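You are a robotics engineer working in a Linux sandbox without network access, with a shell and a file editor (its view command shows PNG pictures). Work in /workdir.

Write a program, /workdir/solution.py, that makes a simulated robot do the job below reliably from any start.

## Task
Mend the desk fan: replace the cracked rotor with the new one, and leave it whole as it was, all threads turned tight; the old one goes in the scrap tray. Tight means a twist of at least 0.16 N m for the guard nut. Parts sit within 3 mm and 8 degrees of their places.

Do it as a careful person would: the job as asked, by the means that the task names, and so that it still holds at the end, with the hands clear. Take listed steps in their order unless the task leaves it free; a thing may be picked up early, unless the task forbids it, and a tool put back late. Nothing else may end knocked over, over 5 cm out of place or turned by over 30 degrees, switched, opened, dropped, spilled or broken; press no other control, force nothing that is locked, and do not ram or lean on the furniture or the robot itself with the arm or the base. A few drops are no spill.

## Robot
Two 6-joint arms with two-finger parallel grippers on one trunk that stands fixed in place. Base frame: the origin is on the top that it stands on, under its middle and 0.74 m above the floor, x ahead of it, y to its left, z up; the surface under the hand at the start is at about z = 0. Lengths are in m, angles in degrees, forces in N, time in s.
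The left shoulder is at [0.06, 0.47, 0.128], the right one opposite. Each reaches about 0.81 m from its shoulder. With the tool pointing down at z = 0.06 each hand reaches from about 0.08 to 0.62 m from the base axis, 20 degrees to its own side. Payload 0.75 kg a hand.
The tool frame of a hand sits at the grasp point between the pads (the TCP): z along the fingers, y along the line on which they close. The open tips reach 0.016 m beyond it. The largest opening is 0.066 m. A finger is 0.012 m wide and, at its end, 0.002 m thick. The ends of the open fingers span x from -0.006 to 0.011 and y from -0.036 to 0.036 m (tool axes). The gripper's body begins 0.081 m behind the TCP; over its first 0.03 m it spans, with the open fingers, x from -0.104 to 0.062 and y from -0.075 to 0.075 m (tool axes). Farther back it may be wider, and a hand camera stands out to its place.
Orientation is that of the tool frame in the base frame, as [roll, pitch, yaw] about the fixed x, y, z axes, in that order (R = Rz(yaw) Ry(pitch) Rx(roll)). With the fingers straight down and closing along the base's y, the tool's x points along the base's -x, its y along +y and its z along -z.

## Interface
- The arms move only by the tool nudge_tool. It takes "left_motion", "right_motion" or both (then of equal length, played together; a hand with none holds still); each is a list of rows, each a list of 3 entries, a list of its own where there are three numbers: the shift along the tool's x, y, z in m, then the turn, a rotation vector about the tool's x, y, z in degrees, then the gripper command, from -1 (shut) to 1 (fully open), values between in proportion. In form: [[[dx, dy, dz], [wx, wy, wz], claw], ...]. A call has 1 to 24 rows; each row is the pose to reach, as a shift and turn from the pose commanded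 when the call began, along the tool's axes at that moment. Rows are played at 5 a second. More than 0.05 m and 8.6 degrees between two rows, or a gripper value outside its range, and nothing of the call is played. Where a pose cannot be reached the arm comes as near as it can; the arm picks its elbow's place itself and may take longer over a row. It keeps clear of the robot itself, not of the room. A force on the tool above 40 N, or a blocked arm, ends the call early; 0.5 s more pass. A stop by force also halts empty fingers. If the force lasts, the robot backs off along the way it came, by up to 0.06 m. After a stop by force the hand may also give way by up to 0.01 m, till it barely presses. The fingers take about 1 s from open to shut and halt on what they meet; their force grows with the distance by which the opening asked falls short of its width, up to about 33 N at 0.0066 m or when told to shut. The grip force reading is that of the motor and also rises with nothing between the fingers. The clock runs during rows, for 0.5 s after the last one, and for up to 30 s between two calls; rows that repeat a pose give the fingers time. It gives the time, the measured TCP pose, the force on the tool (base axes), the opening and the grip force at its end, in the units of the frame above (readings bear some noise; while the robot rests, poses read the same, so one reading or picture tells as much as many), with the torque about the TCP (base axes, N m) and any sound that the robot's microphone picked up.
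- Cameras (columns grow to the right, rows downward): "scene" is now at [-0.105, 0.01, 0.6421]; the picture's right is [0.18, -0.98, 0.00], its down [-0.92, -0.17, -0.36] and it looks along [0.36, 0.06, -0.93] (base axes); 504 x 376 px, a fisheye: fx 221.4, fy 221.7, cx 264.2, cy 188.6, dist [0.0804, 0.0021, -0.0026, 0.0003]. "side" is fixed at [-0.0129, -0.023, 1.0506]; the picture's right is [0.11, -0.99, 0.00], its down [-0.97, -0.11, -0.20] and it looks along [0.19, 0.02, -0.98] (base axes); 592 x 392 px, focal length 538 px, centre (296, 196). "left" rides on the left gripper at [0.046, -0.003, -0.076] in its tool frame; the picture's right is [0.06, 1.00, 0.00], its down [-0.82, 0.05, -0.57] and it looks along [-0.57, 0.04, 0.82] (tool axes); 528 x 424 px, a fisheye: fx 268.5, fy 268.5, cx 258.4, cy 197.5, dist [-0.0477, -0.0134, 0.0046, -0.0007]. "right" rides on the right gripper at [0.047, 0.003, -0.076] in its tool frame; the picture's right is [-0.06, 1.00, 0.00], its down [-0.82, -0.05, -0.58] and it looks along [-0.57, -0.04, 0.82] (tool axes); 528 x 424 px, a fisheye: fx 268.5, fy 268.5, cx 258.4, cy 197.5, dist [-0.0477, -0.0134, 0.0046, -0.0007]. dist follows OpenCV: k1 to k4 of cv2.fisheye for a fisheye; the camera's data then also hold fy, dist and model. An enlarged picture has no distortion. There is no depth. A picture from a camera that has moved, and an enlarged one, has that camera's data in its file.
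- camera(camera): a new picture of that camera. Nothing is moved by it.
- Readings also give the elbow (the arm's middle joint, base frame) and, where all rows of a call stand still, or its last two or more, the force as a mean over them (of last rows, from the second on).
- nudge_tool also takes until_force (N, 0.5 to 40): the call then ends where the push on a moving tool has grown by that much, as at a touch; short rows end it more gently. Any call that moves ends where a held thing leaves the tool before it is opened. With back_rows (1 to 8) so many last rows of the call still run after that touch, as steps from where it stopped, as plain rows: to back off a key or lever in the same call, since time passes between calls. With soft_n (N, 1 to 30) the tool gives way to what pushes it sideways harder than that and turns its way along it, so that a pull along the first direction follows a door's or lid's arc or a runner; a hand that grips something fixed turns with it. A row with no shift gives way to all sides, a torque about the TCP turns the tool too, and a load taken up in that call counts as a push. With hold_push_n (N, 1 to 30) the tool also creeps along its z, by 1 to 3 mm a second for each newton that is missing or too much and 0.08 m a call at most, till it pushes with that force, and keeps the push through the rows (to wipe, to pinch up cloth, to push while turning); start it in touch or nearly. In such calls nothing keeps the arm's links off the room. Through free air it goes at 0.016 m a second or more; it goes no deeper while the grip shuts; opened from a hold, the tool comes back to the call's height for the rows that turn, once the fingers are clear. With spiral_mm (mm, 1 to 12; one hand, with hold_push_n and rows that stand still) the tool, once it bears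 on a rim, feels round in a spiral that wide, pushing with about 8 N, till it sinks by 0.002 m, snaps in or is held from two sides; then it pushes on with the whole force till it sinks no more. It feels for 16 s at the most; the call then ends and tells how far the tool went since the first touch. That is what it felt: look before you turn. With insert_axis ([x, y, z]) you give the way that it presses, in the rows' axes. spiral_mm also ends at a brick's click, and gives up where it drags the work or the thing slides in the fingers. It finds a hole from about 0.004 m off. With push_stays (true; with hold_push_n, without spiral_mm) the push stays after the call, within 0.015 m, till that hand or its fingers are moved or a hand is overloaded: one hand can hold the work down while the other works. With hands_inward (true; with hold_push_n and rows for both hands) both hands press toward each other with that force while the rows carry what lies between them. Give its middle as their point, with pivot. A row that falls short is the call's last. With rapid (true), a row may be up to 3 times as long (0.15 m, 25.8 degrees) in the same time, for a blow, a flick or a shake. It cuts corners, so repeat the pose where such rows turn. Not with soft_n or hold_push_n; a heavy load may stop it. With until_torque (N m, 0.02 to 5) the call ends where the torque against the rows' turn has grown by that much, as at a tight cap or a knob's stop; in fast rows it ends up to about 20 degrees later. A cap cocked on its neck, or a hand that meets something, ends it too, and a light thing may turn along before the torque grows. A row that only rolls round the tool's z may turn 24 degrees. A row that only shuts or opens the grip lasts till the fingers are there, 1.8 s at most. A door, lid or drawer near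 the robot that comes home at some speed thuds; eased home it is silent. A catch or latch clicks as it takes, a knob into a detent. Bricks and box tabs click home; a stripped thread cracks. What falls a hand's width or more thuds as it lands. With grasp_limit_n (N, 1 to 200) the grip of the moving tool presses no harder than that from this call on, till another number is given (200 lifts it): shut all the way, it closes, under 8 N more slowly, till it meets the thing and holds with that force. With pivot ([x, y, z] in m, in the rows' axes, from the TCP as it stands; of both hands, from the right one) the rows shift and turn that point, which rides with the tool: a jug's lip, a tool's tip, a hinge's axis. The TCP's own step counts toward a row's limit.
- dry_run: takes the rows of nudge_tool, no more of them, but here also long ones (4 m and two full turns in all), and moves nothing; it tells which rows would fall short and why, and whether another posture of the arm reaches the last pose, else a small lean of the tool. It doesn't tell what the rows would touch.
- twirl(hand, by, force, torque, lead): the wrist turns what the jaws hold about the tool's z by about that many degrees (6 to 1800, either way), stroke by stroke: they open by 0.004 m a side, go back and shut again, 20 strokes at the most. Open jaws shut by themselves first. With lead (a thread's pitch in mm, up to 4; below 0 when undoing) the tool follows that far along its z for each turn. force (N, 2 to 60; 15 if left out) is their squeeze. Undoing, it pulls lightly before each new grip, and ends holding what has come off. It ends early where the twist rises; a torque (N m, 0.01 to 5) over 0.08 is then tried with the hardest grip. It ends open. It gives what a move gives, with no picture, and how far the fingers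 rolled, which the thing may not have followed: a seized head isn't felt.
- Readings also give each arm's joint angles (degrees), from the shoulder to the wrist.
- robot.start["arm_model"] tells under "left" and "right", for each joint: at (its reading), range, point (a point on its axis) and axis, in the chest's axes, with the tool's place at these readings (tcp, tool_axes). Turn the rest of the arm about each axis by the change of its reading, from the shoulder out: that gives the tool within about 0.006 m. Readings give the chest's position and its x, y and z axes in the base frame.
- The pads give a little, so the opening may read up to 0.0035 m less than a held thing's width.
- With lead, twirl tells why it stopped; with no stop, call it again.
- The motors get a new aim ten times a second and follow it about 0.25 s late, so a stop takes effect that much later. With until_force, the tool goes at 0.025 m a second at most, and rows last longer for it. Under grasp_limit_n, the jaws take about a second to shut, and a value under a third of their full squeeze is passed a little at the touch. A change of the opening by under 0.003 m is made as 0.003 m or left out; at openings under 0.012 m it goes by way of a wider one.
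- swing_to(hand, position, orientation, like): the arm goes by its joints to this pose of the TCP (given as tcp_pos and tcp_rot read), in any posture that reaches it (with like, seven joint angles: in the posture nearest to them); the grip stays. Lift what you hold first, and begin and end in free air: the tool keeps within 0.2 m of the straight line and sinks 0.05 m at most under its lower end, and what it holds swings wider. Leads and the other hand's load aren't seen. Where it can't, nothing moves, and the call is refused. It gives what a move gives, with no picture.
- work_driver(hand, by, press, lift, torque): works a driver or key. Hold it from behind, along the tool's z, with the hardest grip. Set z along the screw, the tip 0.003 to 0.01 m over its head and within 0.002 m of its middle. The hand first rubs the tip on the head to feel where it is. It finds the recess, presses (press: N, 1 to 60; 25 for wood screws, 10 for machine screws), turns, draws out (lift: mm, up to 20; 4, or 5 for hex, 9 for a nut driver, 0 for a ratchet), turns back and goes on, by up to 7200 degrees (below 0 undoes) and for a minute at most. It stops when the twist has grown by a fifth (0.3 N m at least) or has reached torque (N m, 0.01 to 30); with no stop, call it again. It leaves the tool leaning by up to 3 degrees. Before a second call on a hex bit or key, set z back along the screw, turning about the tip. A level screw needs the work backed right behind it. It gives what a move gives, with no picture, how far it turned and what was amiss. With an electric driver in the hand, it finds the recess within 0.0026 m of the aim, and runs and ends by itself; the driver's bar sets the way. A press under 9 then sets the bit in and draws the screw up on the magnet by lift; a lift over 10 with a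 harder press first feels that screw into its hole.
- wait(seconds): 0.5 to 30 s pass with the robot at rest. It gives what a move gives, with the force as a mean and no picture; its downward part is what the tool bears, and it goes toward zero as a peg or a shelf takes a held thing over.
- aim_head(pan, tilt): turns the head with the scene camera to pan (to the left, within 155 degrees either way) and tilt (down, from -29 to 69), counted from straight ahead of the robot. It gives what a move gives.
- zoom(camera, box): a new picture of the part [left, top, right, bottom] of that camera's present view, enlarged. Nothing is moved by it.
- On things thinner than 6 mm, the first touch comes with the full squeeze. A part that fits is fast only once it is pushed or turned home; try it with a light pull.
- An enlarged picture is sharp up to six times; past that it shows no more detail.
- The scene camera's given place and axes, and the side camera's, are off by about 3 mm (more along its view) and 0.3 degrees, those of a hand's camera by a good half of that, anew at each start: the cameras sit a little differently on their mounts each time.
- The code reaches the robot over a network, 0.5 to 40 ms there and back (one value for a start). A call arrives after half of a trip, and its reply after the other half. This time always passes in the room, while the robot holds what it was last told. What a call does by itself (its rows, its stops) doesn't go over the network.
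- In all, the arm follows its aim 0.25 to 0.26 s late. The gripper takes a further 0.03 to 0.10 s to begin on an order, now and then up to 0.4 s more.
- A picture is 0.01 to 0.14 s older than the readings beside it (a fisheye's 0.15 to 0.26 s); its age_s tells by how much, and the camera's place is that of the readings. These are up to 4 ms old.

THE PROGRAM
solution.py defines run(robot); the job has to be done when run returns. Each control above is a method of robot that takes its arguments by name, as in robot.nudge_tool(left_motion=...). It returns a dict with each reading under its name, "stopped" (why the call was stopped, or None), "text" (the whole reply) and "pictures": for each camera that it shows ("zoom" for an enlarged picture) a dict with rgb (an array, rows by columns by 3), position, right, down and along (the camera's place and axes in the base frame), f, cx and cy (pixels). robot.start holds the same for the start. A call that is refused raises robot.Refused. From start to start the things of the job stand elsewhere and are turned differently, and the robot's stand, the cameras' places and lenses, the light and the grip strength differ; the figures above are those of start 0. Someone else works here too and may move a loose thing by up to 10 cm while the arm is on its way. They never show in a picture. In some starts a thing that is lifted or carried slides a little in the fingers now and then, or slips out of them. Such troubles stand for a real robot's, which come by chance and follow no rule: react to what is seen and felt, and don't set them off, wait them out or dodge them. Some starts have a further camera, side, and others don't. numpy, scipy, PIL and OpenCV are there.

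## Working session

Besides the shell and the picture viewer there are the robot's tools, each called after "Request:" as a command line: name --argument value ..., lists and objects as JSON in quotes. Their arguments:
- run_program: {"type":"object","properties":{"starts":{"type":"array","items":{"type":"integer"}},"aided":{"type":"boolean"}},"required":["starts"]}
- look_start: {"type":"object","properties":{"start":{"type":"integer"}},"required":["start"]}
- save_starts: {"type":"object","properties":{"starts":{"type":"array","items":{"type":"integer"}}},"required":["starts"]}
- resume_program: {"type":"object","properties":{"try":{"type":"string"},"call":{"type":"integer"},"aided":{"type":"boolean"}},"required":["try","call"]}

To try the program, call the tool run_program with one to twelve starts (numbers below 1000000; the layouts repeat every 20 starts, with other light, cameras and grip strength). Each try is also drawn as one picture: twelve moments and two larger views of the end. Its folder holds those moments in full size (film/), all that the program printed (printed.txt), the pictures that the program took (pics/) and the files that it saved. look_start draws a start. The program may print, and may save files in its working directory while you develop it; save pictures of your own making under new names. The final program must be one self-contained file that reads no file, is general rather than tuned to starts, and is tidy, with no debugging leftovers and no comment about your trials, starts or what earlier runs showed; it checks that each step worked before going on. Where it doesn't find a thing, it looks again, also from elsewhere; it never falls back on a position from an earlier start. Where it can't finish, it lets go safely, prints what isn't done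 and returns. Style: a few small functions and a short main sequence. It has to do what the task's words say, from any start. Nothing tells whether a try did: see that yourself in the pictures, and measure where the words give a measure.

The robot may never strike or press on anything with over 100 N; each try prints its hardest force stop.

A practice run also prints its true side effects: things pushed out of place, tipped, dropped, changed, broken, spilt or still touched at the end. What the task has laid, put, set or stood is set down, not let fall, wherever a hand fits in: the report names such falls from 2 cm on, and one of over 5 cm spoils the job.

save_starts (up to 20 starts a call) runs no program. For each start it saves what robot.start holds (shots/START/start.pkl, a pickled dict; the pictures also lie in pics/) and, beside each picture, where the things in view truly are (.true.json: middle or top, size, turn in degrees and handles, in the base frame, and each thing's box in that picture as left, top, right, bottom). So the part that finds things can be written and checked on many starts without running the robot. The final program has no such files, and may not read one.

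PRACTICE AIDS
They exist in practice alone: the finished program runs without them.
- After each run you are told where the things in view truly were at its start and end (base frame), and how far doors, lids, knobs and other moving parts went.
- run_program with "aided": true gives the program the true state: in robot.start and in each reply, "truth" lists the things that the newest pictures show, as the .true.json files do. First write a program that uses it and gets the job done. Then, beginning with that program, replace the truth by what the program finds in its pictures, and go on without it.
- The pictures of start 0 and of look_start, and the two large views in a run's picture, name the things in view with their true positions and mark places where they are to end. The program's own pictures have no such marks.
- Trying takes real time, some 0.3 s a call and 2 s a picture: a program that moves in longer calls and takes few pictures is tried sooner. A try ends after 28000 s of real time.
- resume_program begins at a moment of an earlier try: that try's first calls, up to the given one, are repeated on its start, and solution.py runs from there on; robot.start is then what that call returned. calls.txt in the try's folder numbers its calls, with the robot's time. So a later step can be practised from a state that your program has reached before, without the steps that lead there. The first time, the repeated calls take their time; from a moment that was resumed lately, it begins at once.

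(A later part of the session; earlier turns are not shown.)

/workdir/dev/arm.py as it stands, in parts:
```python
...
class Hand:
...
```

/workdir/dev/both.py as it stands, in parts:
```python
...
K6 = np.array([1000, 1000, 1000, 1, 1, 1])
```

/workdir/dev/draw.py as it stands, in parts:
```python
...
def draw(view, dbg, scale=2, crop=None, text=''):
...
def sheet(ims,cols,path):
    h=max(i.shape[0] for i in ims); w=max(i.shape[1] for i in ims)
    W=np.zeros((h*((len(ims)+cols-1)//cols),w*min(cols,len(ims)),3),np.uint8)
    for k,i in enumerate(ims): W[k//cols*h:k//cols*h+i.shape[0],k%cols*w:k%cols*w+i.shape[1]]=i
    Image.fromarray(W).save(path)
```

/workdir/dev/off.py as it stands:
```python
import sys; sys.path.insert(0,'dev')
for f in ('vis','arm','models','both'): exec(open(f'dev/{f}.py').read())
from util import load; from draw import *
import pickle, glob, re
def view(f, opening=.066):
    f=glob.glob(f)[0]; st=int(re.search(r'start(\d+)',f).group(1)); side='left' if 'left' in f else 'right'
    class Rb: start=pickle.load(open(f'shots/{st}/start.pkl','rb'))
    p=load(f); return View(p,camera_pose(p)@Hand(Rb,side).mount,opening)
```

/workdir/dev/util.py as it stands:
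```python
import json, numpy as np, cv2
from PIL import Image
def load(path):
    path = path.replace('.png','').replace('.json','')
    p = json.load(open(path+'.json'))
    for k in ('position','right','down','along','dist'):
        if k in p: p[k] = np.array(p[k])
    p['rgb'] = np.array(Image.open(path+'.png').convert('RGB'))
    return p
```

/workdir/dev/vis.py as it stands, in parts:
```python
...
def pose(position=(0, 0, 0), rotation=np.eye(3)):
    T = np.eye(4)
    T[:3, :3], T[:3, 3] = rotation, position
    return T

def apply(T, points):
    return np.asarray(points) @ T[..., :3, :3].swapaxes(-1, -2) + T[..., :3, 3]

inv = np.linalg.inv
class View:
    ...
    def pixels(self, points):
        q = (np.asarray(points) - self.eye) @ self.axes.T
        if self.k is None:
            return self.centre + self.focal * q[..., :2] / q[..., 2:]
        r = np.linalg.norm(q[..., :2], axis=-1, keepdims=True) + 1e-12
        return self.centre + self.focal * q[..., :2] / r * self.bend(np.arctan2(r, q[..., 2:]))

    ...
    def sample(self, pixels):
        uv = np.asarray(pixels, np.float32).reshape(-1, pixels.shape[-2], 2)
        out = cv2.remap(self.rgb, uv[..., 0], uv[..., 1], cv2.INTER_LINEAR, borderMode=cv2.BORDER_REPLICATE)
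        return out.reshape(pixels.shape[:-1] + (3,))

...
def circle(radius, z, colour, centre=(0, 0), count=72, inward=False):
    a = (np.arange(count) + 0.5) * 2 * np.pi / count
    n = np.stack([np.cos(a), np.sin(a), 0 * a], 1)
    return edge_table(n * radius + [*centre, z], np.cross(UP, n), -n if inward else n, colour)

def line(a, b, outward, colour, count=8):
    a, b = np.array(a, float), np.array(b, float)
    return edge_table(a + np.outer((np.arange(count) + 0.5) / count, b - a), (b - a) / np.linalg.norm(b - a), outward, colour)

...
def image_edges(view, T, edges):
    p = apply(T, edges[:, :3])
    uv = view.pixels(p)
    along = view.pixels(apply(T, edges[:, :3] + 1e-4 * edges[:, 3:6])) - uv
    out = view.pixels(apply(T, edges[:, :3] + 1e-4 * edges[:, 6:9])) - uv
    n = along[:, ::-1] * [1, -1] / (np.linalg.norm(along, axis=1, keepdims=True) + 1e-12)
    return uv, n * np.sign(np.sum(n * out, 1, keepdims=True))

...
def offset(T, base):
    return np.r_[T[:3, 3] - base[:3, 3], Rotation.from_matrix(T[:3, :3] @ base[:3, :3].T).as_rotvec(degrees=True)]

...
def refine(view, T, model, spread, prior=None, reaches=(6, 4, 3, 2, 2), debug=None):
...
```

Request:
resume_program --try "029_start1" --call 476 --aided true

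```text
start 1: the program ran to its end; ended at 656 s after 35 calls; force stops 0; side effects: df nut is still touched; picture: runs/030_start1/film.png
truly, at the start (base frame, m): desk fan middle [0.292, 0.001, 0.053], turned -127.0 degrees; fan guard middle [0.292, 0.001, 0.104], turned -127.0 degrees; new rotor middle [0.252, -0.238, 0.014], turned -105.0 degrees; guard nut middle [0.346, 0.073, 0.106], turned -127.0 degrees; guard nut middle [0.237, -0.07, 0.106], turned -127.0 degrees; cracked rotor middle [0.289, 0.001, 0.078], turned -127.0 degrees; scrap tray top [0.26, 0.326, 0.004], turned -105.0 degrees; scrap tray middle [0.26, 0.326, 0.015], turned -105.0 degrees; leaflet middle [0.596, 0.017, 0.133], turned -92.0 degrees
truly, at the end (base frame, m): desk fan middle [0.309, -0.004, 0.053], turned -111.0 degrees; fan guard middle [0.309, -0.004, 0.104], turned -111.0 degrees; new rotor middle [0.307, -0.005, 0.078], turned -95.0 degrees; guard nut middle [0.144, 0.127, 0.008], turned -133.0 degrees; guard nut middle [0.276, -0.088, 0.107], turned -124.0 degrees; cracked rotor middle [0.251, 0.312, 0.018], turned -63.0 degrees; scrap tray top [0.26, 0.326, 0.004], turned -105.0 degrees; scrap tray middle [0.26, 0.326, 0.015], turned -105.0 degrees; leaflet middle [0.599, 0.017, 0.133], turned -92.0 degrees
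start [-3.  -5.4 -3.9] [0.44, -0.22, -0.15] 0.0244 -77.5 [([0.277, -0.09, 0.107], -128.0, 0), ([0.308, -0.006, 0.053], -110.0, 0)] []
0 [-2.6 -4.3 -1.6] [0.41, -0.2, 0.03] 0.0244 -77.5  []
1 [-2.1 -4.3 -0.9] [0.35, -0.23, 0.22] 0.0244 -77.2  []
2 [-3.8 -6.5 -2.8] [0.46, -0.34, 0.19] 0.0244 -76.3  []
3 [0.3 1.2 0.3] [0.15, -0.19, 0.23] 0.024 -75.2 [([0.276, -0.09, 0.107], -130.0, 0), ([0.308, -0.006, 0.053], -111.0, 0)] []
4 [-0.1 -0.8 -1.1] [0.33, -0.35, 0.26] 0.024 -74.4  []
5 [-2.7 -4.1 -3.7] [0.4, -0.38, 0.25] 0.024 -73.3  []
6 [0.8 1.6 1.4] [0.29, -0.03, 0.19] 0.024 -72.1  []
7 [-3.6 -3.9 -2.4] [0.42, -0.38, 0.25] 0.024 -71.2 [([0.276, -0.089, 0.107], -133.0, 0), ([0.308, -0.005, 0.053], -111.0, 0)] []
8 [ -6.7 -10.8  -5.9] [0.42, -0.38, 0.29] 0.0244 -68.5  []
9 [-1.6  0.8  0.9] [0.28, -0.07, 0.3] 0.024 -65.5  []
10 [0.5 4.6 4.9] [0.25, -0.15, 0.35] 0.024 -62.5  []
11 [-5.  -4.   0.7] [0.45, -0.3, 0.4] 0.024 -59.6 [([0.274, -0.087, 0.107], -139.0, 0), ([0.308, -0.004, 0.053], -112.0, 0)] []
12 [-1.7  1.   2.5] [0.13, -0.09, 0.34] 0.024 -56.6  []
13 [-1.2  0.   2.9] [0.2, -0.08, 0.1] 0.0236 -52.6  []
14 [-0.3 -0.6  0.2] [0.38, -0.17, 0.23] 0.0236 -50.4  []
15 [-1.1  0.5  3.5] [0.22, -0.14, 0.23] 0.0232 -47.3 [([0.274, -0.086, 0.107], -140.0, 0), ([0.308, -0.003, 0.053], -112.0, 0)] []
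0 [0.2 3.5 6.2] [-0.42, 0.28, -0.18] 0.0232 -47.2  []
-1 [-1.4  1.6  2.1] [-0.26, 0.26, -0.34] 0.0232 -48.9  []
-2 [-1.4 -2.   0.9] [-0.34, 0.36, -0.32] 0.0232 -51.0 [([0.275, -0.087, 0.107], -138.0, 0), ([0.309, -0.003, 0.053], -112.0, 0)] []
-3 [-3.5 -5.2 -2.7] [-0.35, 0.06, -0.27] 0.0232 -53.1  []
-4 [1.4 3.8 2.9] [-0.34, -0.07, -0.21] 0.0232 -55.3  []
-5 [-4.4 -8.  -3.1] [0.22, -0.09, -0.26] 0.0232 -57.3 [([0.277, -0.087, 0.107], -132.0, 0), ([0.309, -0.003, 0.053], -111.0, 0)] []
-6 [ -6.9 -11.3  -7.6] [0.35, -0.14, -0.22] 0.0232 -59.3  []
-7 [-6.  -9.7 -5.4] [0.25, -0.08, -0.24] 0.0232 -61.5  []
-8 [-1.5 -4.  -3.4] [0.3, -0.16, -0.17] 0.0232 -63.4 [([0.276, -0.087, 0.107], -126.0, 0), ([0.309, -0.004, 0.053], -111.0, 0)] []
-9 [0.6 0.9 0.2] [-0.21, 0.0, -0.11] 0.0232 -65.6  []
```

```bash
cd /workdir; head -12 runs/030*/printed.txt
```

```text
start [-3.  -5.4 -3.9] [0.44, -0.22, -0.15] 0.0244 -77.5 [([0.277, -0.09, 0.107], -128.0, 0), ([0.308, -0.006, 0.053], -110.0, 0)] []
0 [-2.6 -4.3 -1.6] [0.41, -0.2, 0.03] 0.0244 -77.5  []
1 [-2.1 -4.3 -0.9] [0.35, -0.23, 0.22] 0.0244 -77.2  []
2 [-3.8 -6.5 -2.8] [0.46, -0.34, 0.19] 0.0244 -76.3  []
3 [0.3 1.2 0.3] [0.15, -0.19, 0.23] 0.024 -75.2 [([0.276, -0.09, 0.107], -130.0, 0), ([0.308, -0.006, 0.053], -111.0, 0)] []
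4 [-0.1 -0.8 -1.1] [0.33, -0.35, 0.26] 0.024 -74.4  []
5 [-2.7 -4.1 -3.7] [0.4, -0.38, 0.25] 0.024 -73.3  []
6 [0.8 1.6 1.4] [0.29, -0.03, 0.19] 0.024 -72.1  []
7 [-3.6 -3.9 -2.4] [0.42, -0.38, 0.25] 0.024 -71.2 [([0.276, -0.089, 0.107], -133.0, 0), ([0.308, -0.005, 0.053], -111.0, 0)] []
8 [ -6.7 -10.8  -5.9] [0.42, -0.38, 0.29] 0.0244 -68.5  []
9 [-1.6  0.8  0.9] [0.28, -0.07, 0.3] 0.024 -65.5  []
10 [0.5 4.6 4.9] [0.25, -0.15, 0.35] 0.024 -62.5  []
```

```bash
cd /workdir
cat > /tmp/t.py <<'E'
exec(open('dev/off.py').read())
ims=[]
for st in range(0,20):
  for side in ('left','right'):
    s=pickle.load(open(f'shots/{st}/start.pkl','rb'))
    class Rb: start=s
    H=Hand(Rb,side); v=View(s['pictures'][side],H.at,H.opening)
    if st<6: print(st,side,inv(H.mount)[:3,3],H.opening,s['head pan, tilt'],H.at[:3,3],v.focal,v.centre,v.gain)
    # resample on plane x=+.006 (tool), y,z grid
    y,z=np.meshgrid(np.arange(-.05,.05,.00025),np.arange(.025,-.01,-.00025))
    P=np.stack([0*y+.006,y,z],-1); im=np.clip(v.sample(v.pixels(apply(H.at,P))),0,255).astype(np.uint8)
    for yy in (-.033,.033): cv2.circle(im,(int((yy+.05)/.00025),int((.025-.016)/.00025)),2,(255,0,0),-1)
    ims.append(im)
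sheet(ims,4,'/tmp/a.png')
E
python3 /tmp/t.py
```

```text
0 left [ 0.0462 -0.0023 -0.0765] 0.066 [10.3, 68.8] [0.345  0.0838 0.2622] [268.5 268.5] [258.4 197.5] [0.8607 0.8919 0.904 ]
0 right [ 0.0466  0.0026 -0.0749] 0.066 [10.3, 68.8] [ 0.3184 -0.1563  0.2896] [268.5 268.5] [258.4 197.5] [1.117  1.0927 1.1111]
1 left [ 0.0471 -0.0025 -0.0761] 0.066 [-12.5, 58.6] [0.3029 0.184  0.2435] [268.5 268.5] [258.4 197.5] [0.9375 0.9429 0.9091]
1 right [ 0.0463  0.0028 -0.0753] 0.066 [-12.5, 58.6] [ 0.2802 -0.0762  0.2653] [268.5 268.5] [258.4 197.5] [0.9906 0.988  0.9639]
2 left [ 0.0459 -0.0028 -0.0766] 0.0659 [-10.5, 65.2] [0.2879 0.0387 0.2638] [268.5 268.5] [258.4 197.5] [0.913  0.9706 0.9877]
2 right [ 0.0471  0.0027 -0.0754] 0.0659 [-10.5, 65.2] [ 0.3297 -0.2573  0.2848] [268.5 268.5] [258.4 197.5] [1.1053 1.0645 1.0596]
3 left [ 0.0457 -0.0027 -0.0767] 0.0661 [-5.6, 53.9] [0.3485 0.0678 0.2416] [268.5 268.5] [258.4 197.5] [1.     1.0123 1.0526]
3 right [ 0.0466  0.0021 -0.075 ] 0.0661 [-5.6, 53.9] [ 0.3158 -0.16    0.2433] [268.5 268.5] [258.4 197.5] [0.9459 0.927  0.9524]
4 left [ 0.0466 -0.0034 -0.0763] 0.0661 [5.0, 59.0] [0.3441 0.0856 0.2416] [268.5 268.5] [258.4 197.5] [1.0938 1.0645 1.0323]
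4 right [ 0.0472  0.0032 -0.0752] 0.0661 [5.0, 59.0] [ 0.3559 -0.2671  0.2439] [268.5 268.5] [258.4 197.5] [1.1538 1.051  0.9938]
5 left [ 0.0476 -0.003  -0.077 ] 0.066 [18.4, 52.8] [0.3366 0.1112 0.2424] [268.5 268.5] [258.4 197.5] [0.9211 0.9821 1.0127]
5 right [ 0.0461  0.0034 -0.075 ] 0.066 [18.4, 52.8] [ 0.3321 -0.1244  0.2423] [268.5 268.5] [258.4 197.5] [0.9459 0.9593 0.9524]
```

View /tmp/a.png

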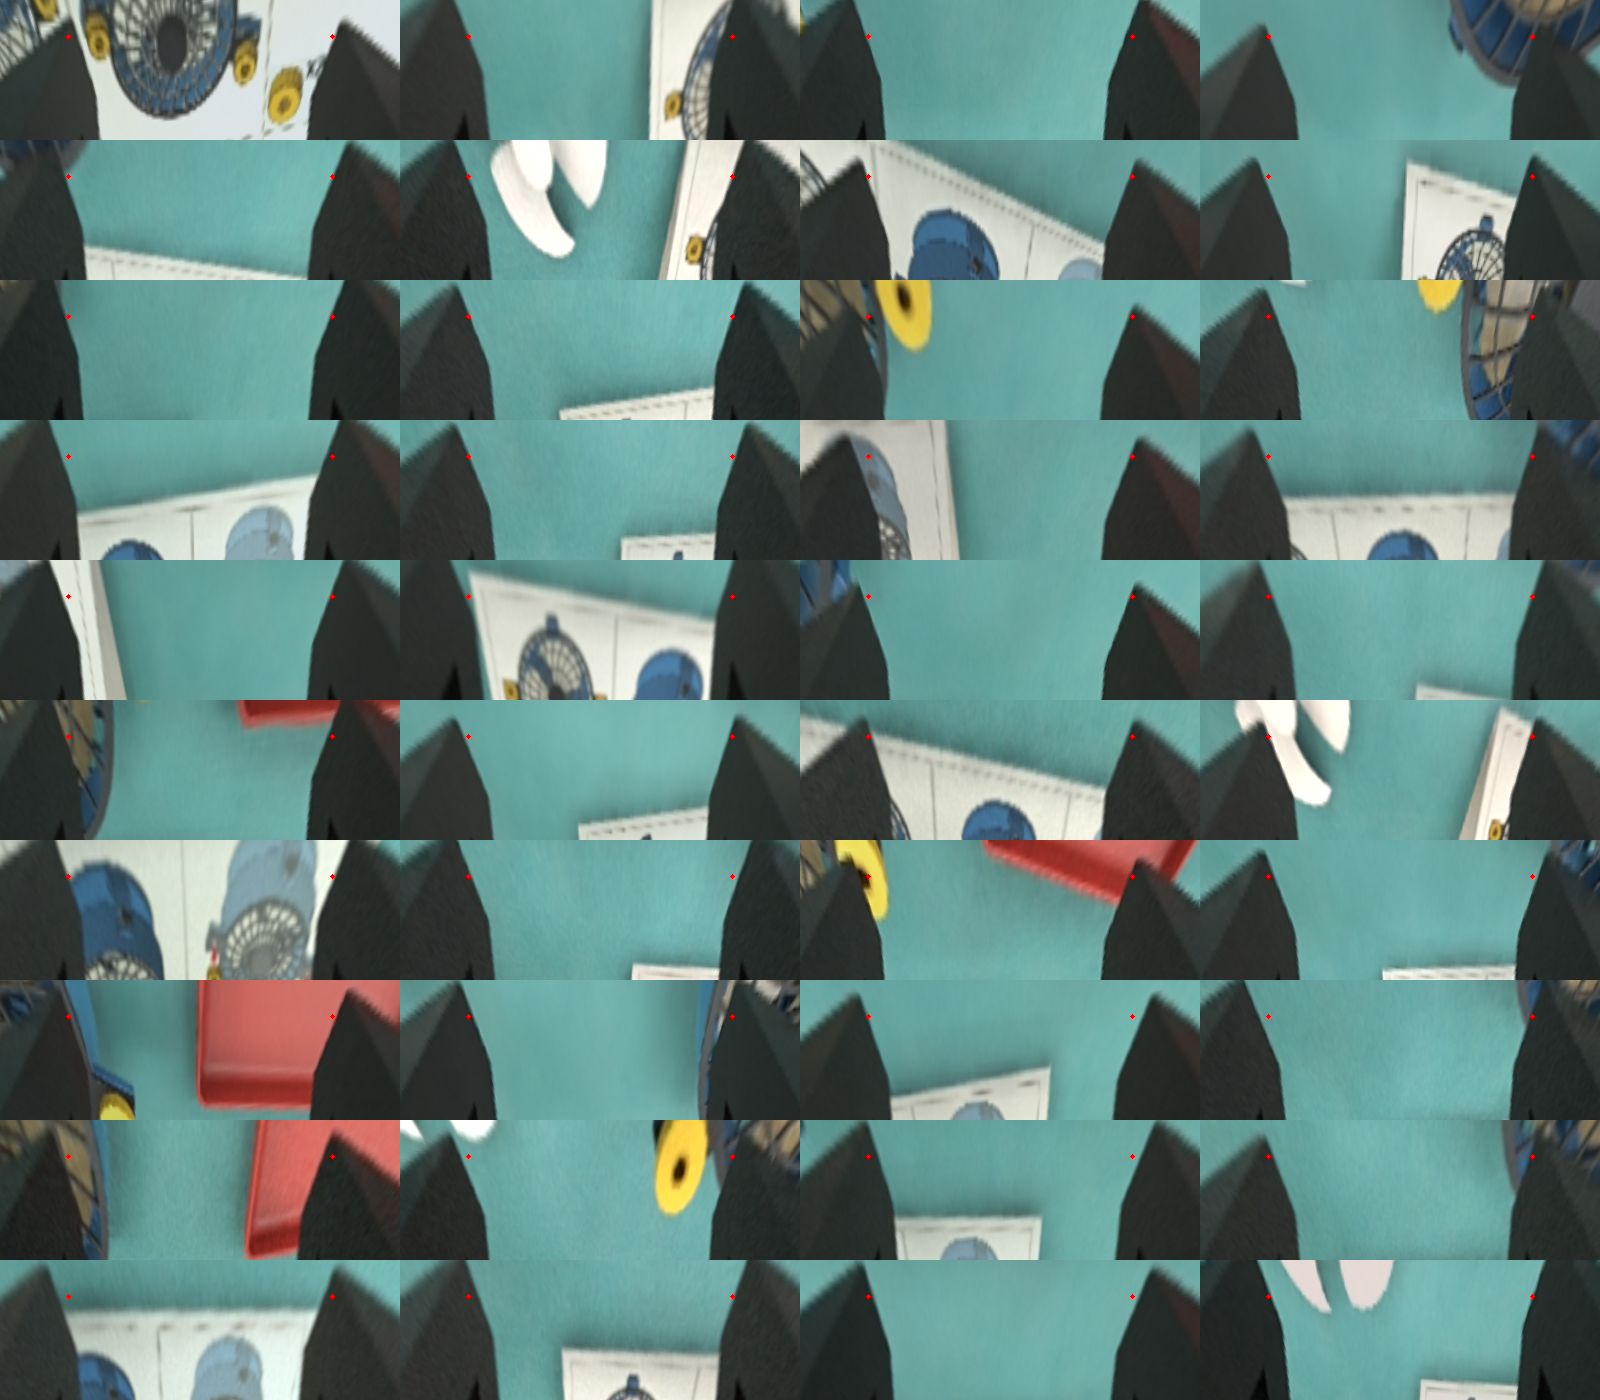

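```bash
cd /workdir; cat > /tmp/t.py <<'E'
exec(open('dev/off.py').read())
acc=[]
for st in range(0,20):
  for side in ('left','right'):
    s=pickle.load(open(f'shots/{st}/start.pkl','rb'))
    class Rb: start=s
    H=Hand(Rb,side); v=View(s['pictures'][side],H.at,H.opening)
    for sg in (-1,1):
        x,z=np.meshgrid(np.arange(.03,-.03,-.0001),np.arange(.025,-.06,-.0001))
        P=np.stack([x,0*x+sg*.033,z],-1); acc.append(v.sample(v.pixels(apply(H.at,P))))
m=np.clip(np.median(acc,0)*1.6,0,255).astype(np.uint8)
for xx in np.arange(-.02,.021,.01): cv2.line(m,(int(round((.03-xx)/.0001)),0),(int(round((.03-xx)/.0001)),850),(255,0,0),1)
for zz in np.arange(-.05,.021,.01): cv2.line(m,(0,int(round((.025-zz)/.0001))),(600,int(round((.025-zz)/.0001))),(255,0,0),1)
sheet([m,cv2.resize(np.clip(v.rgb*1.4,0,255).astype(np.uint8),None,fx=2,fy=2)],2,'/tmp/a.png')
E
python3 /tmp/t.py
```

```text
(no output)
```

View /tmp/a.png

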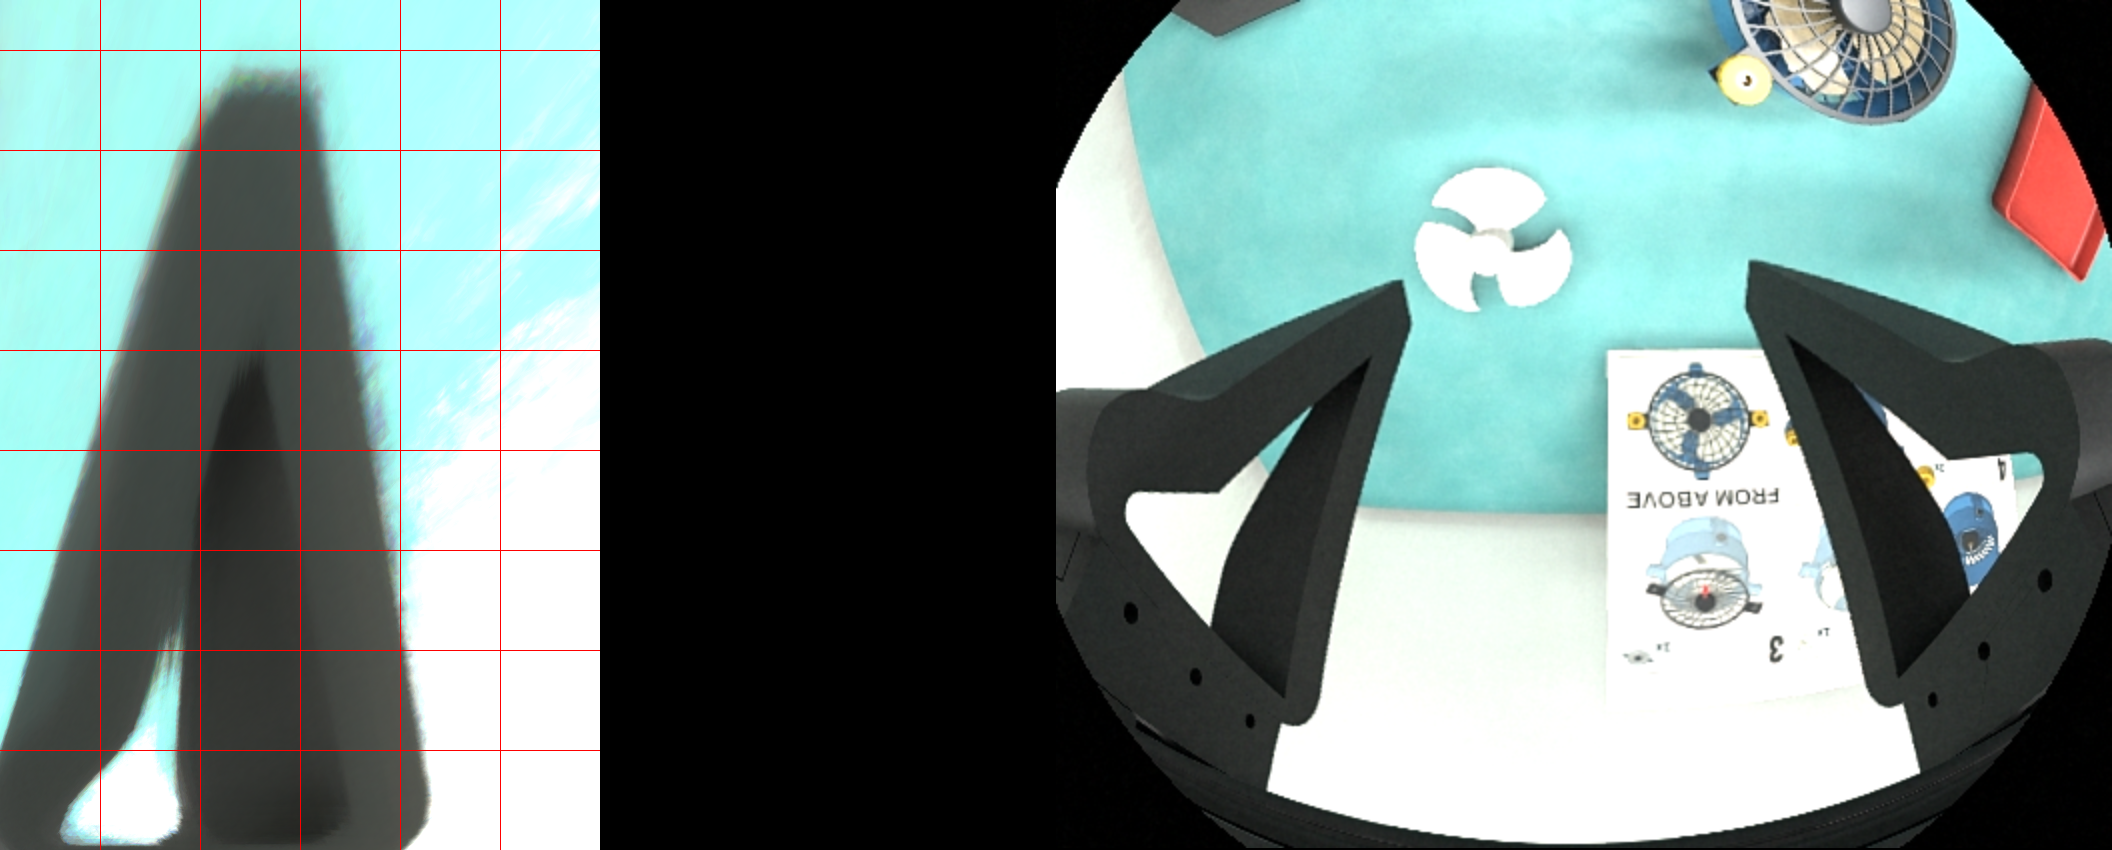

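```bash
cd /workdir; cat > /tmp/t.py <<'E'
exec(open('dev/off.py').read())
DARK=-np.array([0,1,0])/70
P=np.array([[-.0015,.033,.013],[-.011,.033,-.045],[.0,.033,.016],[.007,.033,.016],[.0085,.035,.013],[.017,.043,-.018]])
def mk(P):
    return np.vstack([line(P[i]*[1,s,1],P[i+1]*[1,s,1],o,DARK,n) for s in (-1,1) for i,o,n in ((0,(-1,0,0),14),(2,(0,0,1),5),(4,(1,0,0),12))])
VS=[]
for st in range(0,20):
  for side in ('left','right'):
    s=pickle.load(open(f'shots/{st}/start.pkl','rb'))
    class Rb: start=s
    H=Hand(Rb,side); VS.append((View(s['pictures'][side]),H.at))
for it in range(4):
    E=mk(P); m=lambda eye:E; X=[]; M=[]; D=[]
    for v,T in VS:
        d={}; F,q=refine(v,T,m,(.003,)*3+(.15,)*3,T,(14,10,6,4,3,2),d); X.append(np.r_[offset(inv(T)@F,np.eye(4))*K6,q]); D.append(d)
        uv,n=image_edges(v,T,E); M.append(d['miss']+np.sum((d['uv']+d['n']*(d['shift']-d['miss'])[:,None]-uv)*n,1))
    X=np.array(X); print(X.mean(0).round(2),X.std(0).round(2),X[:,6].min(),(d['sd']*K6).round(2))
    M=np.mean(M,0); v,T=VS[1]; uv,n=image_edges(v,T,E)
    for i in (0,2,4):
        ax=2 if i==2 else 0; J=[]
        for k in (i,i+1):
            Q=P.copy(); Q[k,ax]+=1e-4; J.append(np.sum((image_edges(v,T,mk(Q))[0]-uv)*n,1)/1e-4)
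        dx=np.linalg.lstsq(np.array(J).T,M,rcond=None)[0]
        if i==2: dx[:]=dx.mean()
        P[i:i+2,ax]+=dx
    print(P*1000)
print(X.round(1)[:8]); print(np.median([d['miss'] for d in D],0).round(1))
sheet([draw(VS[i][0],D[i],2,(0,100,528,400),str(i)) for i in (0,3,12,39)],2,'/tmp/a.png')
E
python3 /tmp/t.py | tail -28
```

```text
[ 0.29 -0.28  1.98  0.01  0.02  0.    0.74] [1.32 1.14 1.7  0.02 0.01 0.01 0.08] 0.6129032258064516 [0.12 0.11 0.43 0.13 0.14 0.13]
[[-13.2209  33.      13.    ]
 [-89.9274  33.     -45.    ]
 [  0.      33.      16.0757]
 [  7.      33.      16.0757]
 [-39.9938  35.      13.    ]
 [ 65.6448  43.     -18.    ]]Traceback (most recent call last):
  File "/tmp/t.py", line 16, in <module>
    uv,n=image_edges(v,T,E); M.append(d['miss']+np.sum((d['uv']+d['n']*(d['shift']-d['miss'])[:,None]-uv)*n,1))
                                                        ~~~~~~~~~~~~~~~~~~~~~~~~~~~~~~~~~~~~~~~~~~~~~^~~
ValueError: operands could not be broadcast together with shapes (61,2) (62,2) 
```

View /tmp/a.png

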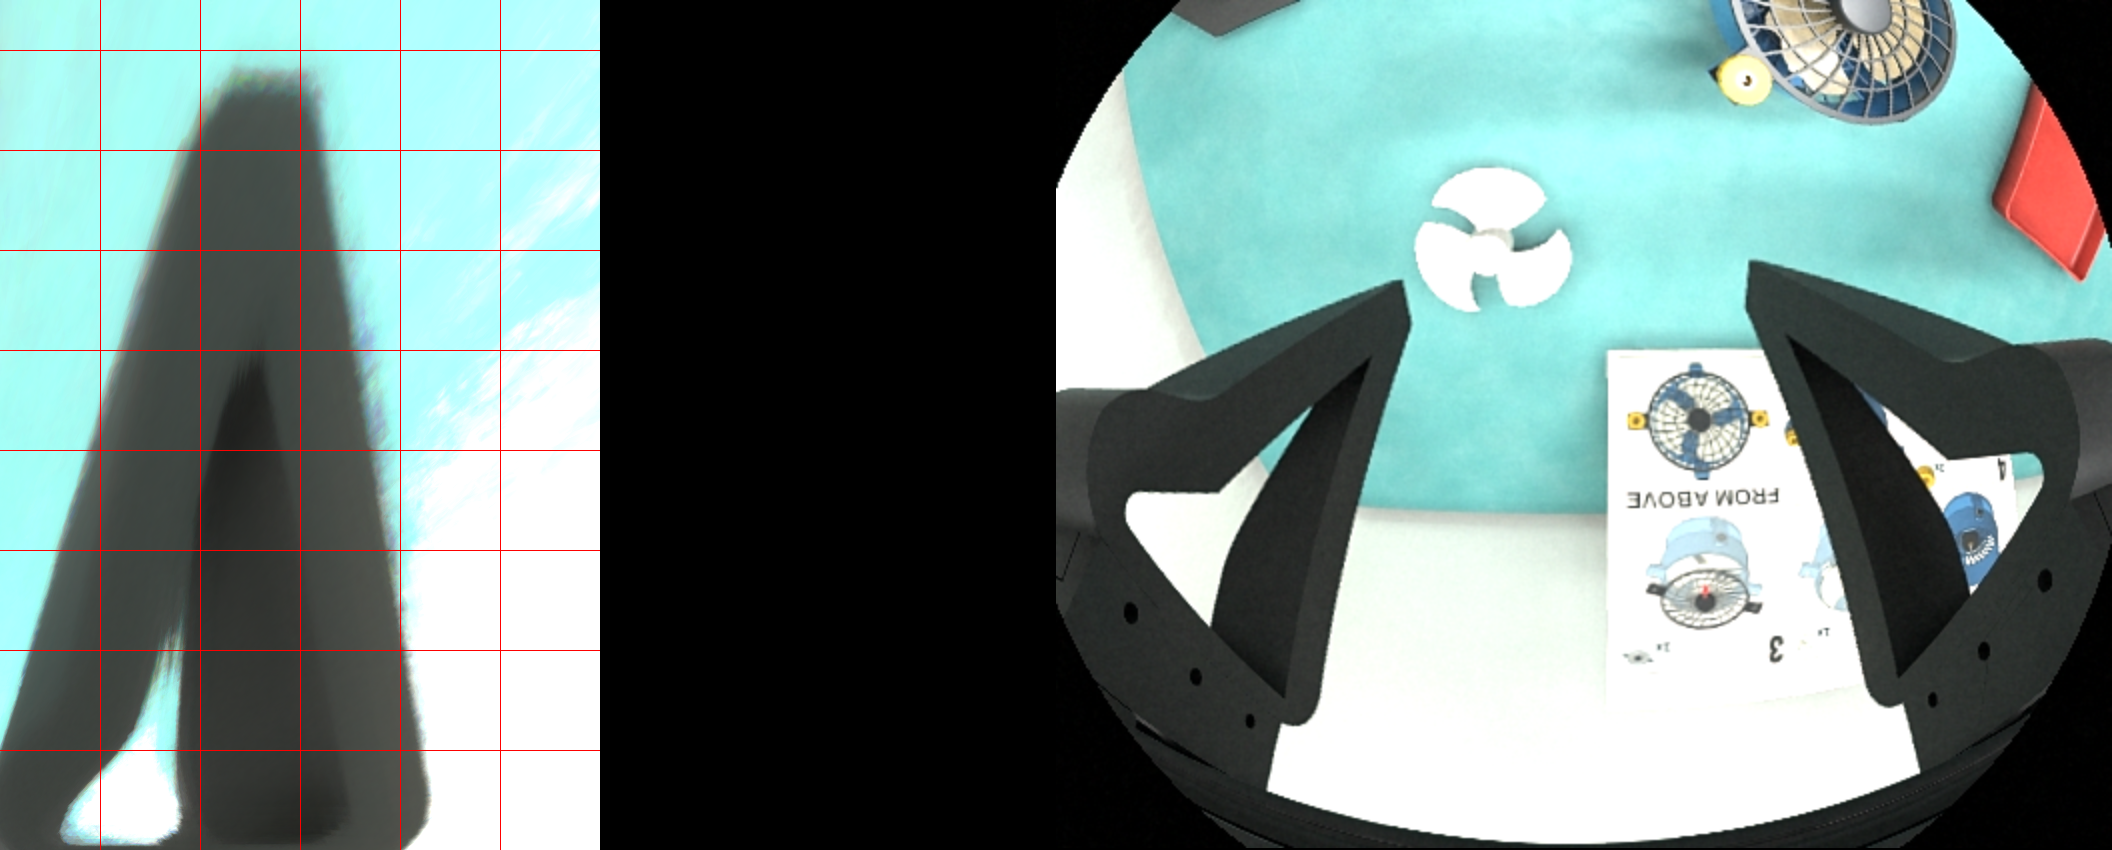

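```bash
cd /workdir; cat > /tmp/t.py <<'E'
exec(open('dev/off.py').read())
DARK=-np.array([0,1,0])/70
P=np.array([[-.0015,.033,.013],[-.011,.033,-.045],[.0,.033,.016],[.007,.033,.016],[.0085,.035,.013],[.017,.043,-.018]])
def mk(P):
    return np.vstack([line(P[i]*[1,s,1],P[i+1]*[1,s,1],np.array(o)*[1,s,1],DARK,n) for s in (-1,1) for i,o,n in ((0,(0,-1,0),14),(2,(0,-1,0),5),(4,(1,0,0),12))])
VS=[]
for st in range(0,20):
  for side in ('left','right'):
    s=pickle.load(open(f'shots/{st}/start.pkl','rb'))
    class Rb: start=s
    H=Hand(Rb,side); VS.append((View(s['pictures'][side]),H.at))
for it in range(4):
    E=mk(P); m=lambda eye:E; X=[]; M=[]; D=[]
    for v,T in VS:
        d={}; F,q=refine(v,T,m,(.003,)*3+(.15,)*3,T,(14,10,6,4,3,2),d); X.append(np.r_[offset(inv(T)@F,np.eye(4))*K6,q]); D.append(d)
        uv,n=image_edges(v,T,E); M.append(np.sum((d['uv']+d['n']*d['shift'][:,None]-uv)*n,1))
    X=np.array(X); print(X.mean(0).round(2),X.std(0).round(2),X[:,6].min(),(d['sd']*K6).round(2))
    M=np.mean(M,0); v,T=VS[1]; uv,n=image_edges(v,T,E)
    if it==3: break
    for i in (0,2,4):
        ax=2 if i==2 else 0; J=[]
        for k in (i,i+1):
            Q=P.copy(); Q[k,ax]+=1e-4; J.append(np.sum((image_edges(v,T,mk(Q))[0]-uv)*n,1)/1e-4)
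        J=np.array(J).T
        if i==2: J=J.sum(1,keepdims=True)
        P[i:i+2,ax]+=np.clip(np.linalg.lstsq(J,M,rcond=None)[0],-.002,.002)
print(P*1000)
print(X.round(1)[:4]); print(np.median([d['miss'] for d in D],0).round(1))
sheet([draw(VS[i][0],D[i],2,(0,100,528,400),str(i)) for i in (0,3,12,39)],2,'/tmp/a.png')
E
python3 /tmp/t.py | tail -28
```

```text
[ 0.29 -0.28  1.98  0.01  0.02  0.    0.74] [1.32 1.14 1.7  0.02 0.01 0.01 0.08] 0.6129032258064516 [0.12 0.11 0.43 0.13 0.14 0.13]
[ 1.71 -0.29 -1.04  0.02  0.01 -0.01  0.64] [1.31 1.14 1.93 0.07 0.01 0.03 0.04] 0.5 [0.14 0.08 0.32 0.12 0.14 0.13]
[ 1.59 -0.34 -1.39 -0.01  0.    0.01  0.64] [1.36 1.18 1.84 0.01 0.01 0.02 0.05] 0.5161290322580645 [0.14 0.11 0.33 0.14 0.15 0.12]
[ 1.   -0.21 -5.9  -0.    0.01  0.01  0.59] [1.24 1.15 1.72 0.03 0.01 0.01 0.07] 0.43548387096774194 [0.16 0.15 0.55 0.14 0.15 0.13]
[[ -4.7666  33.      13.    ]
 [-13.      33.     -45.    ]
 [  0.      33.      19.4927]
 [  7.      33.      19.4927]
 [ 10.5     35.      13.    ]
 [ 19.      43.     -18.    ]]
[[-1.3  1.  -3.6  0.   0.   0.   0.6]
 [ 1.2 -0.7 -2.  -0.  -0.   0.   0.6]
 [ 1.5 -1.4 -5.3  0.   0.  -0.   0.7]
 [-0.5  0.9 -7.1 -0.   0.   0.   0.6]]
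[-1.3 -1.1 -1.2 -1.2 -1.  -0.8 -0.6 -0.5 -0.3 -0.2 -0.1  0.1  0.3  0.4 -0.6 -0.1 -1.1 -1.2 -0.3  0.9  0.7  0.6  0.4  0.1 -0.1 -0.4 -0.6 -0.9 -1.2 -1.5 -1.7 -0.9 -0.8 -0.7 -0.6 -0.6 -0.6 -0.5 -0.3
 -0.2 -0.1  0.   0.1  0.3  0.3 -1.2 -1.4 -2.  -1.  -1.   0.7  0.5  0.4  0.2 -0.  -0.2 -0.5 -0.8 -1.  -1.3 -1.6 -1.9]
```

View /tmp/a.png

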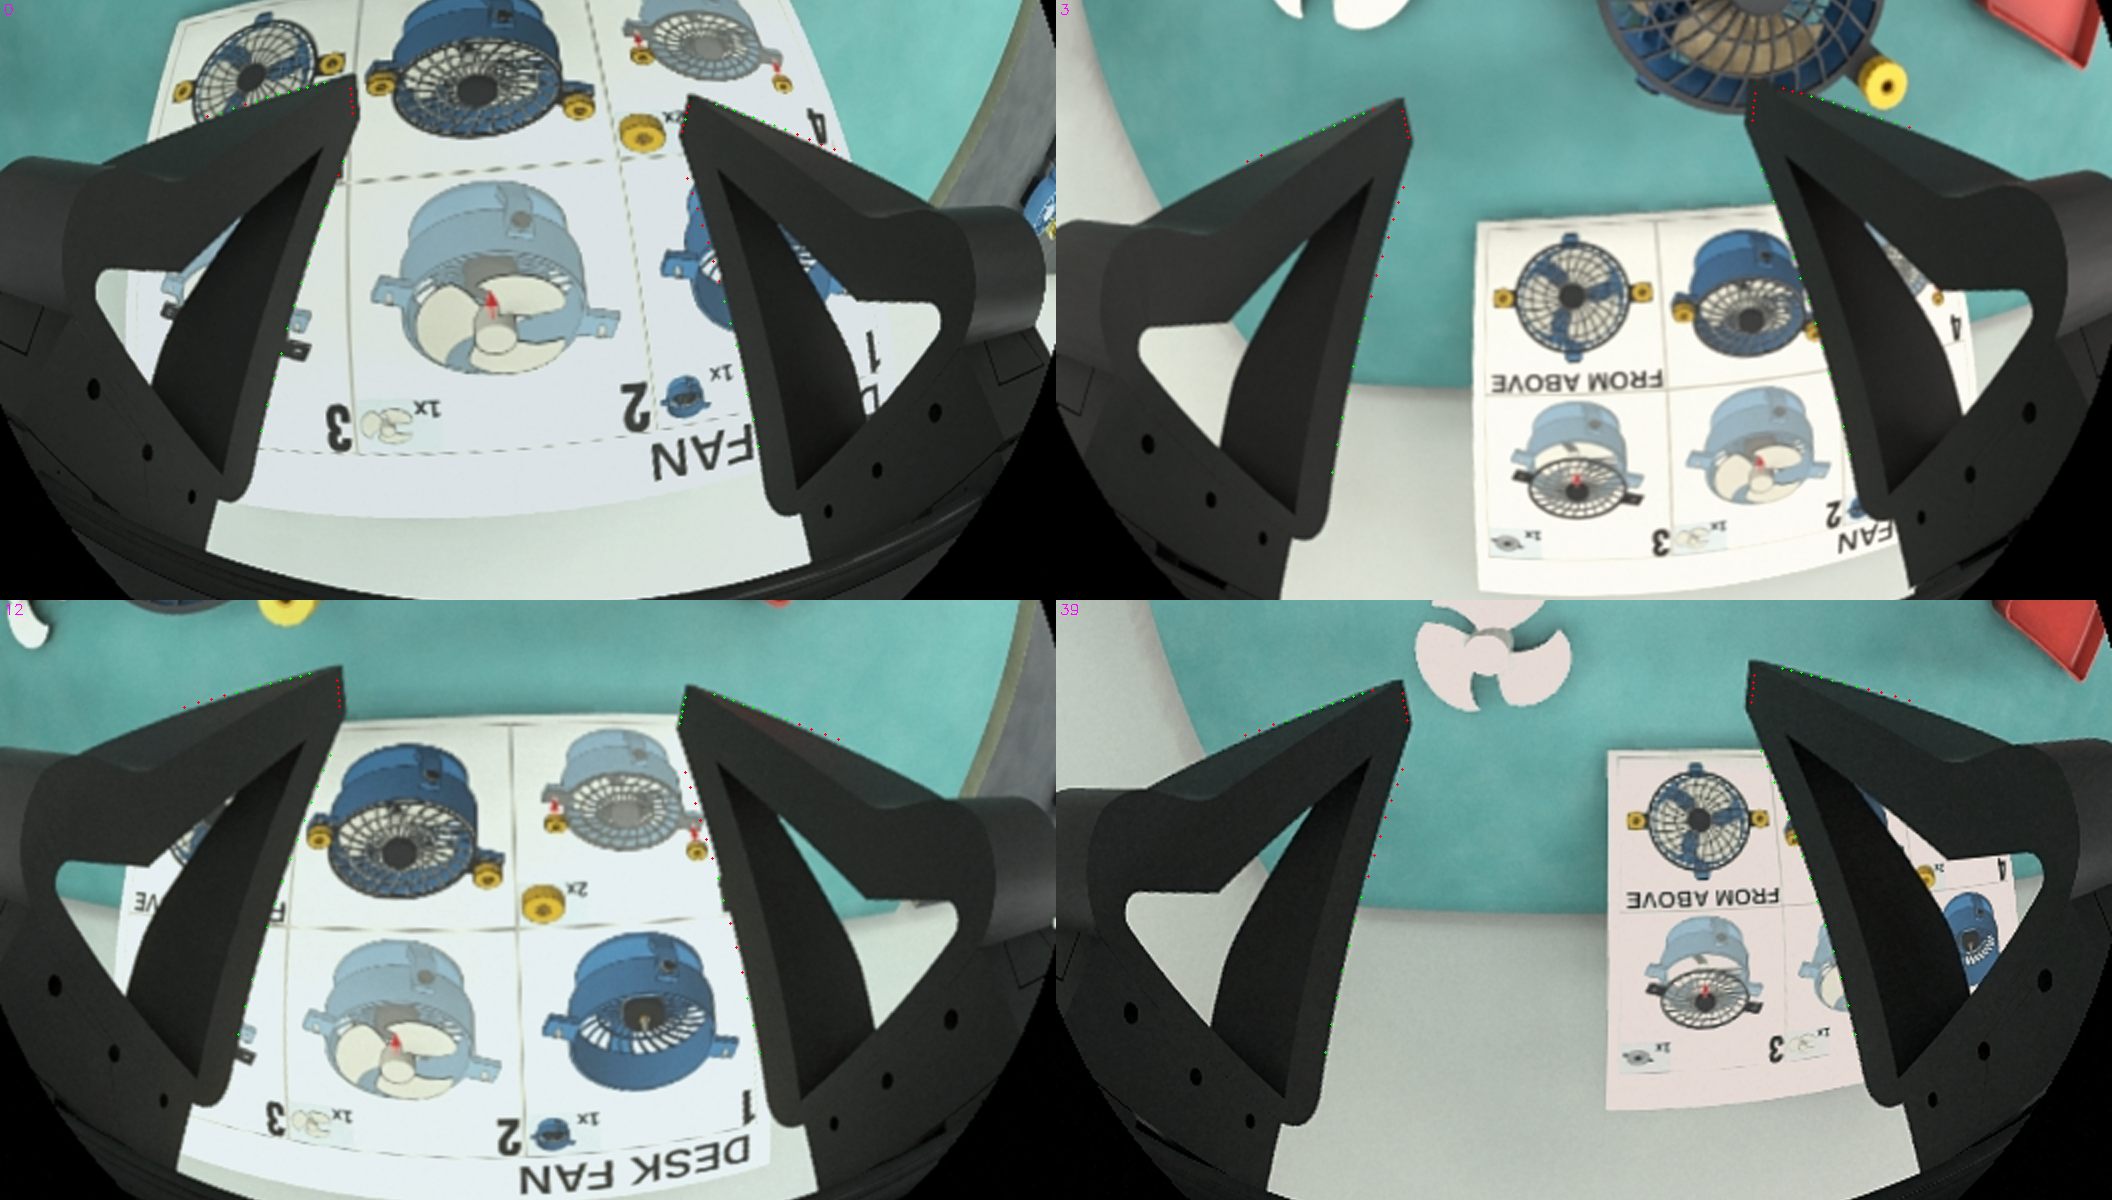

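```bash
cd /workdir; cat > /tmp/t.py <<'E'
exec(open('dev/off.py').read())
from scipy.optimize import least_squares
DARK=-np.array([0,1,0])/70
P=np.array([[-.0015,.033,.013],[-.011,.033,-.045],[.0,.033,.016],[.007,.033,.016],[.0085,.035,.013],[.017,.043,-.018]])
def mk(P):
    return np.vstack([line(P[i]*[1,s,1],P[i+1]*[1,s,1],np.array(o)*[1,s,1],DARK,n) for s in (-1,1) for i,o,n in ((0,(0,-1,0),14),(2,(0,-1,0),5),(4,(1,0,0),12))])
VS=[]
for st in range(0,20):
  for side in ('left','right'):
    s=pickle.load(open(f'shots/{st}/start.pkl','rb'))
    class Rb: start=s
    H=Hand(Rb,side); VS.append((View(s['pictures'][side]),H.at))
def withx(P,x):
    Q=P.copy(); Q[[0,1,4,5],0]+=x[:4]/1000; Q[2:4,2]+=x[4]/1000; return Q
for it in range(4):
    E=mk(P); m=lambda eye:E; X=[]; D=[]
    for v,T in VS:
        d={}; F,q=refine(v,T,m,(.003,)*3+(.15,)*3,T,(14,10,6,4,3,2),d); X.append(np.r_[offset(inv(T)@F,np.eye(4))*K6,q]); D.append(d); d['F']=F
    X=np.array(X); print(X.mean(0).round(2),X.std(0).round(2),X[:,6].min(),(d['sd']*K6).round(2))
    if it==3: break
    def res(x):
        E=mk(withx(P,x)); out=[]
        for (v,T),d in zip(VS,D):
            uv,n=image_edges(v,d['F']@pose(-X[:,:3].mean(0)/1000),E)
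            out.append(np.sum((d['uv']+d['n']*d['shift'][:,None]-uv)*n,1))
        return np.concatenate(out)
    r=least_squares(res,np.zeros(5),loss='soft_l1',f_scale=.5,diff_step=None,x_scale=1,jac=lambda x:np.stack([(res(x+e*.1)-res(x))/.1 for e in np.eye(5)],1)); P=withx(P,r.x); print(r.x)
print(P*1000)
print(X.round(1)[:4]); print(np.median([d['miss'] for d in D],0).round(1))
E
python3 /tmp/t.py | tail -28
```

```text
[ 0.29 -0.28  1.98  0.01  0.02  0.    0.74] [1.32 1.14 1.7  0.02 0.01 0.01 0.08] 0.6129032258064516 [0.12 0.11 0.43 0.13 0.14 0.13]
[   0.1164   -0.4093  -24.5449 -448.2033    0.3054]
[ 0.   -0.29 -0.17  0.01  0.   -0.    0.6 ] [1.33 1.14 1.79 0.08 0.01 0.03 0.05] 0.4838709677419355 [0.17 0.08 0.41 0.12 0.14 0.14]
[  -0.0806    0.1011 -272.931   225.1472   -0.0462]
[ 0.01 -0.29 -0.12  0.02  0.   -0.    0.6 ] [1.33 1.14 1.77 0.08 0.01 0.03 0.05] 0.46774193548387094 [0.17 0.08 0.42 0.12 0.14 0.14]
[  0.0123  -0.0126 219.4908 265.5796  -0.0175]
[ 0.06 -0.28  0.19  0.01  0.   -0.    0.59] [1.33 1.14 2.   0.07 0.01 0.03 0.06] 0.41935483870967744 [0.17 0.08 0.4  0.12 0.14 0.14]
[[ -1.4519  33.      13.    ]
 [-11.3208  33.     -45.    ]
 [  0.      33.      16.2417]
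 [  7.      33.      16.2417]
 [-69.4851  35.      13.    ]
 [ 59.5235  43.     -18.    ]]
[[-2.4  1.4  2.3 -0.1  0.   0.   0.6]
 [ 0.3 -1.2  2.8  0.   0.  -0.   0.5]
 [ 0.4 -1.3  1.4 -0.1 -0.   0.   0.6]
 [-1.5  0.7 -1.3  0.1  0.  -0.   0.6]]
[-0.2 -0.1 -0.1 -0.1 -0.1 -0.1 -0.   0.   0.1  0.1  0.1  0.2  0.2  0.3  0.1 -0.  -0.  -0.  -0.  -0.6  0.2 -0.6 -1.2 -1.1 -0.4 -2.4 -0.9  0.   0.   0.5 -0.   0.1  0.1  0.   0.1  0.   0.   0.  -0.
 -0.  -0.1 -0.  -0.1 -0.1 -0.   0.1  0.1  0.1  0.1  0.1 -1.5 -0.7 -1.1 -0.1 -0.5 -0.5 -1.8 -0.1  0.3 -0.7 -0.6  0. ]
```

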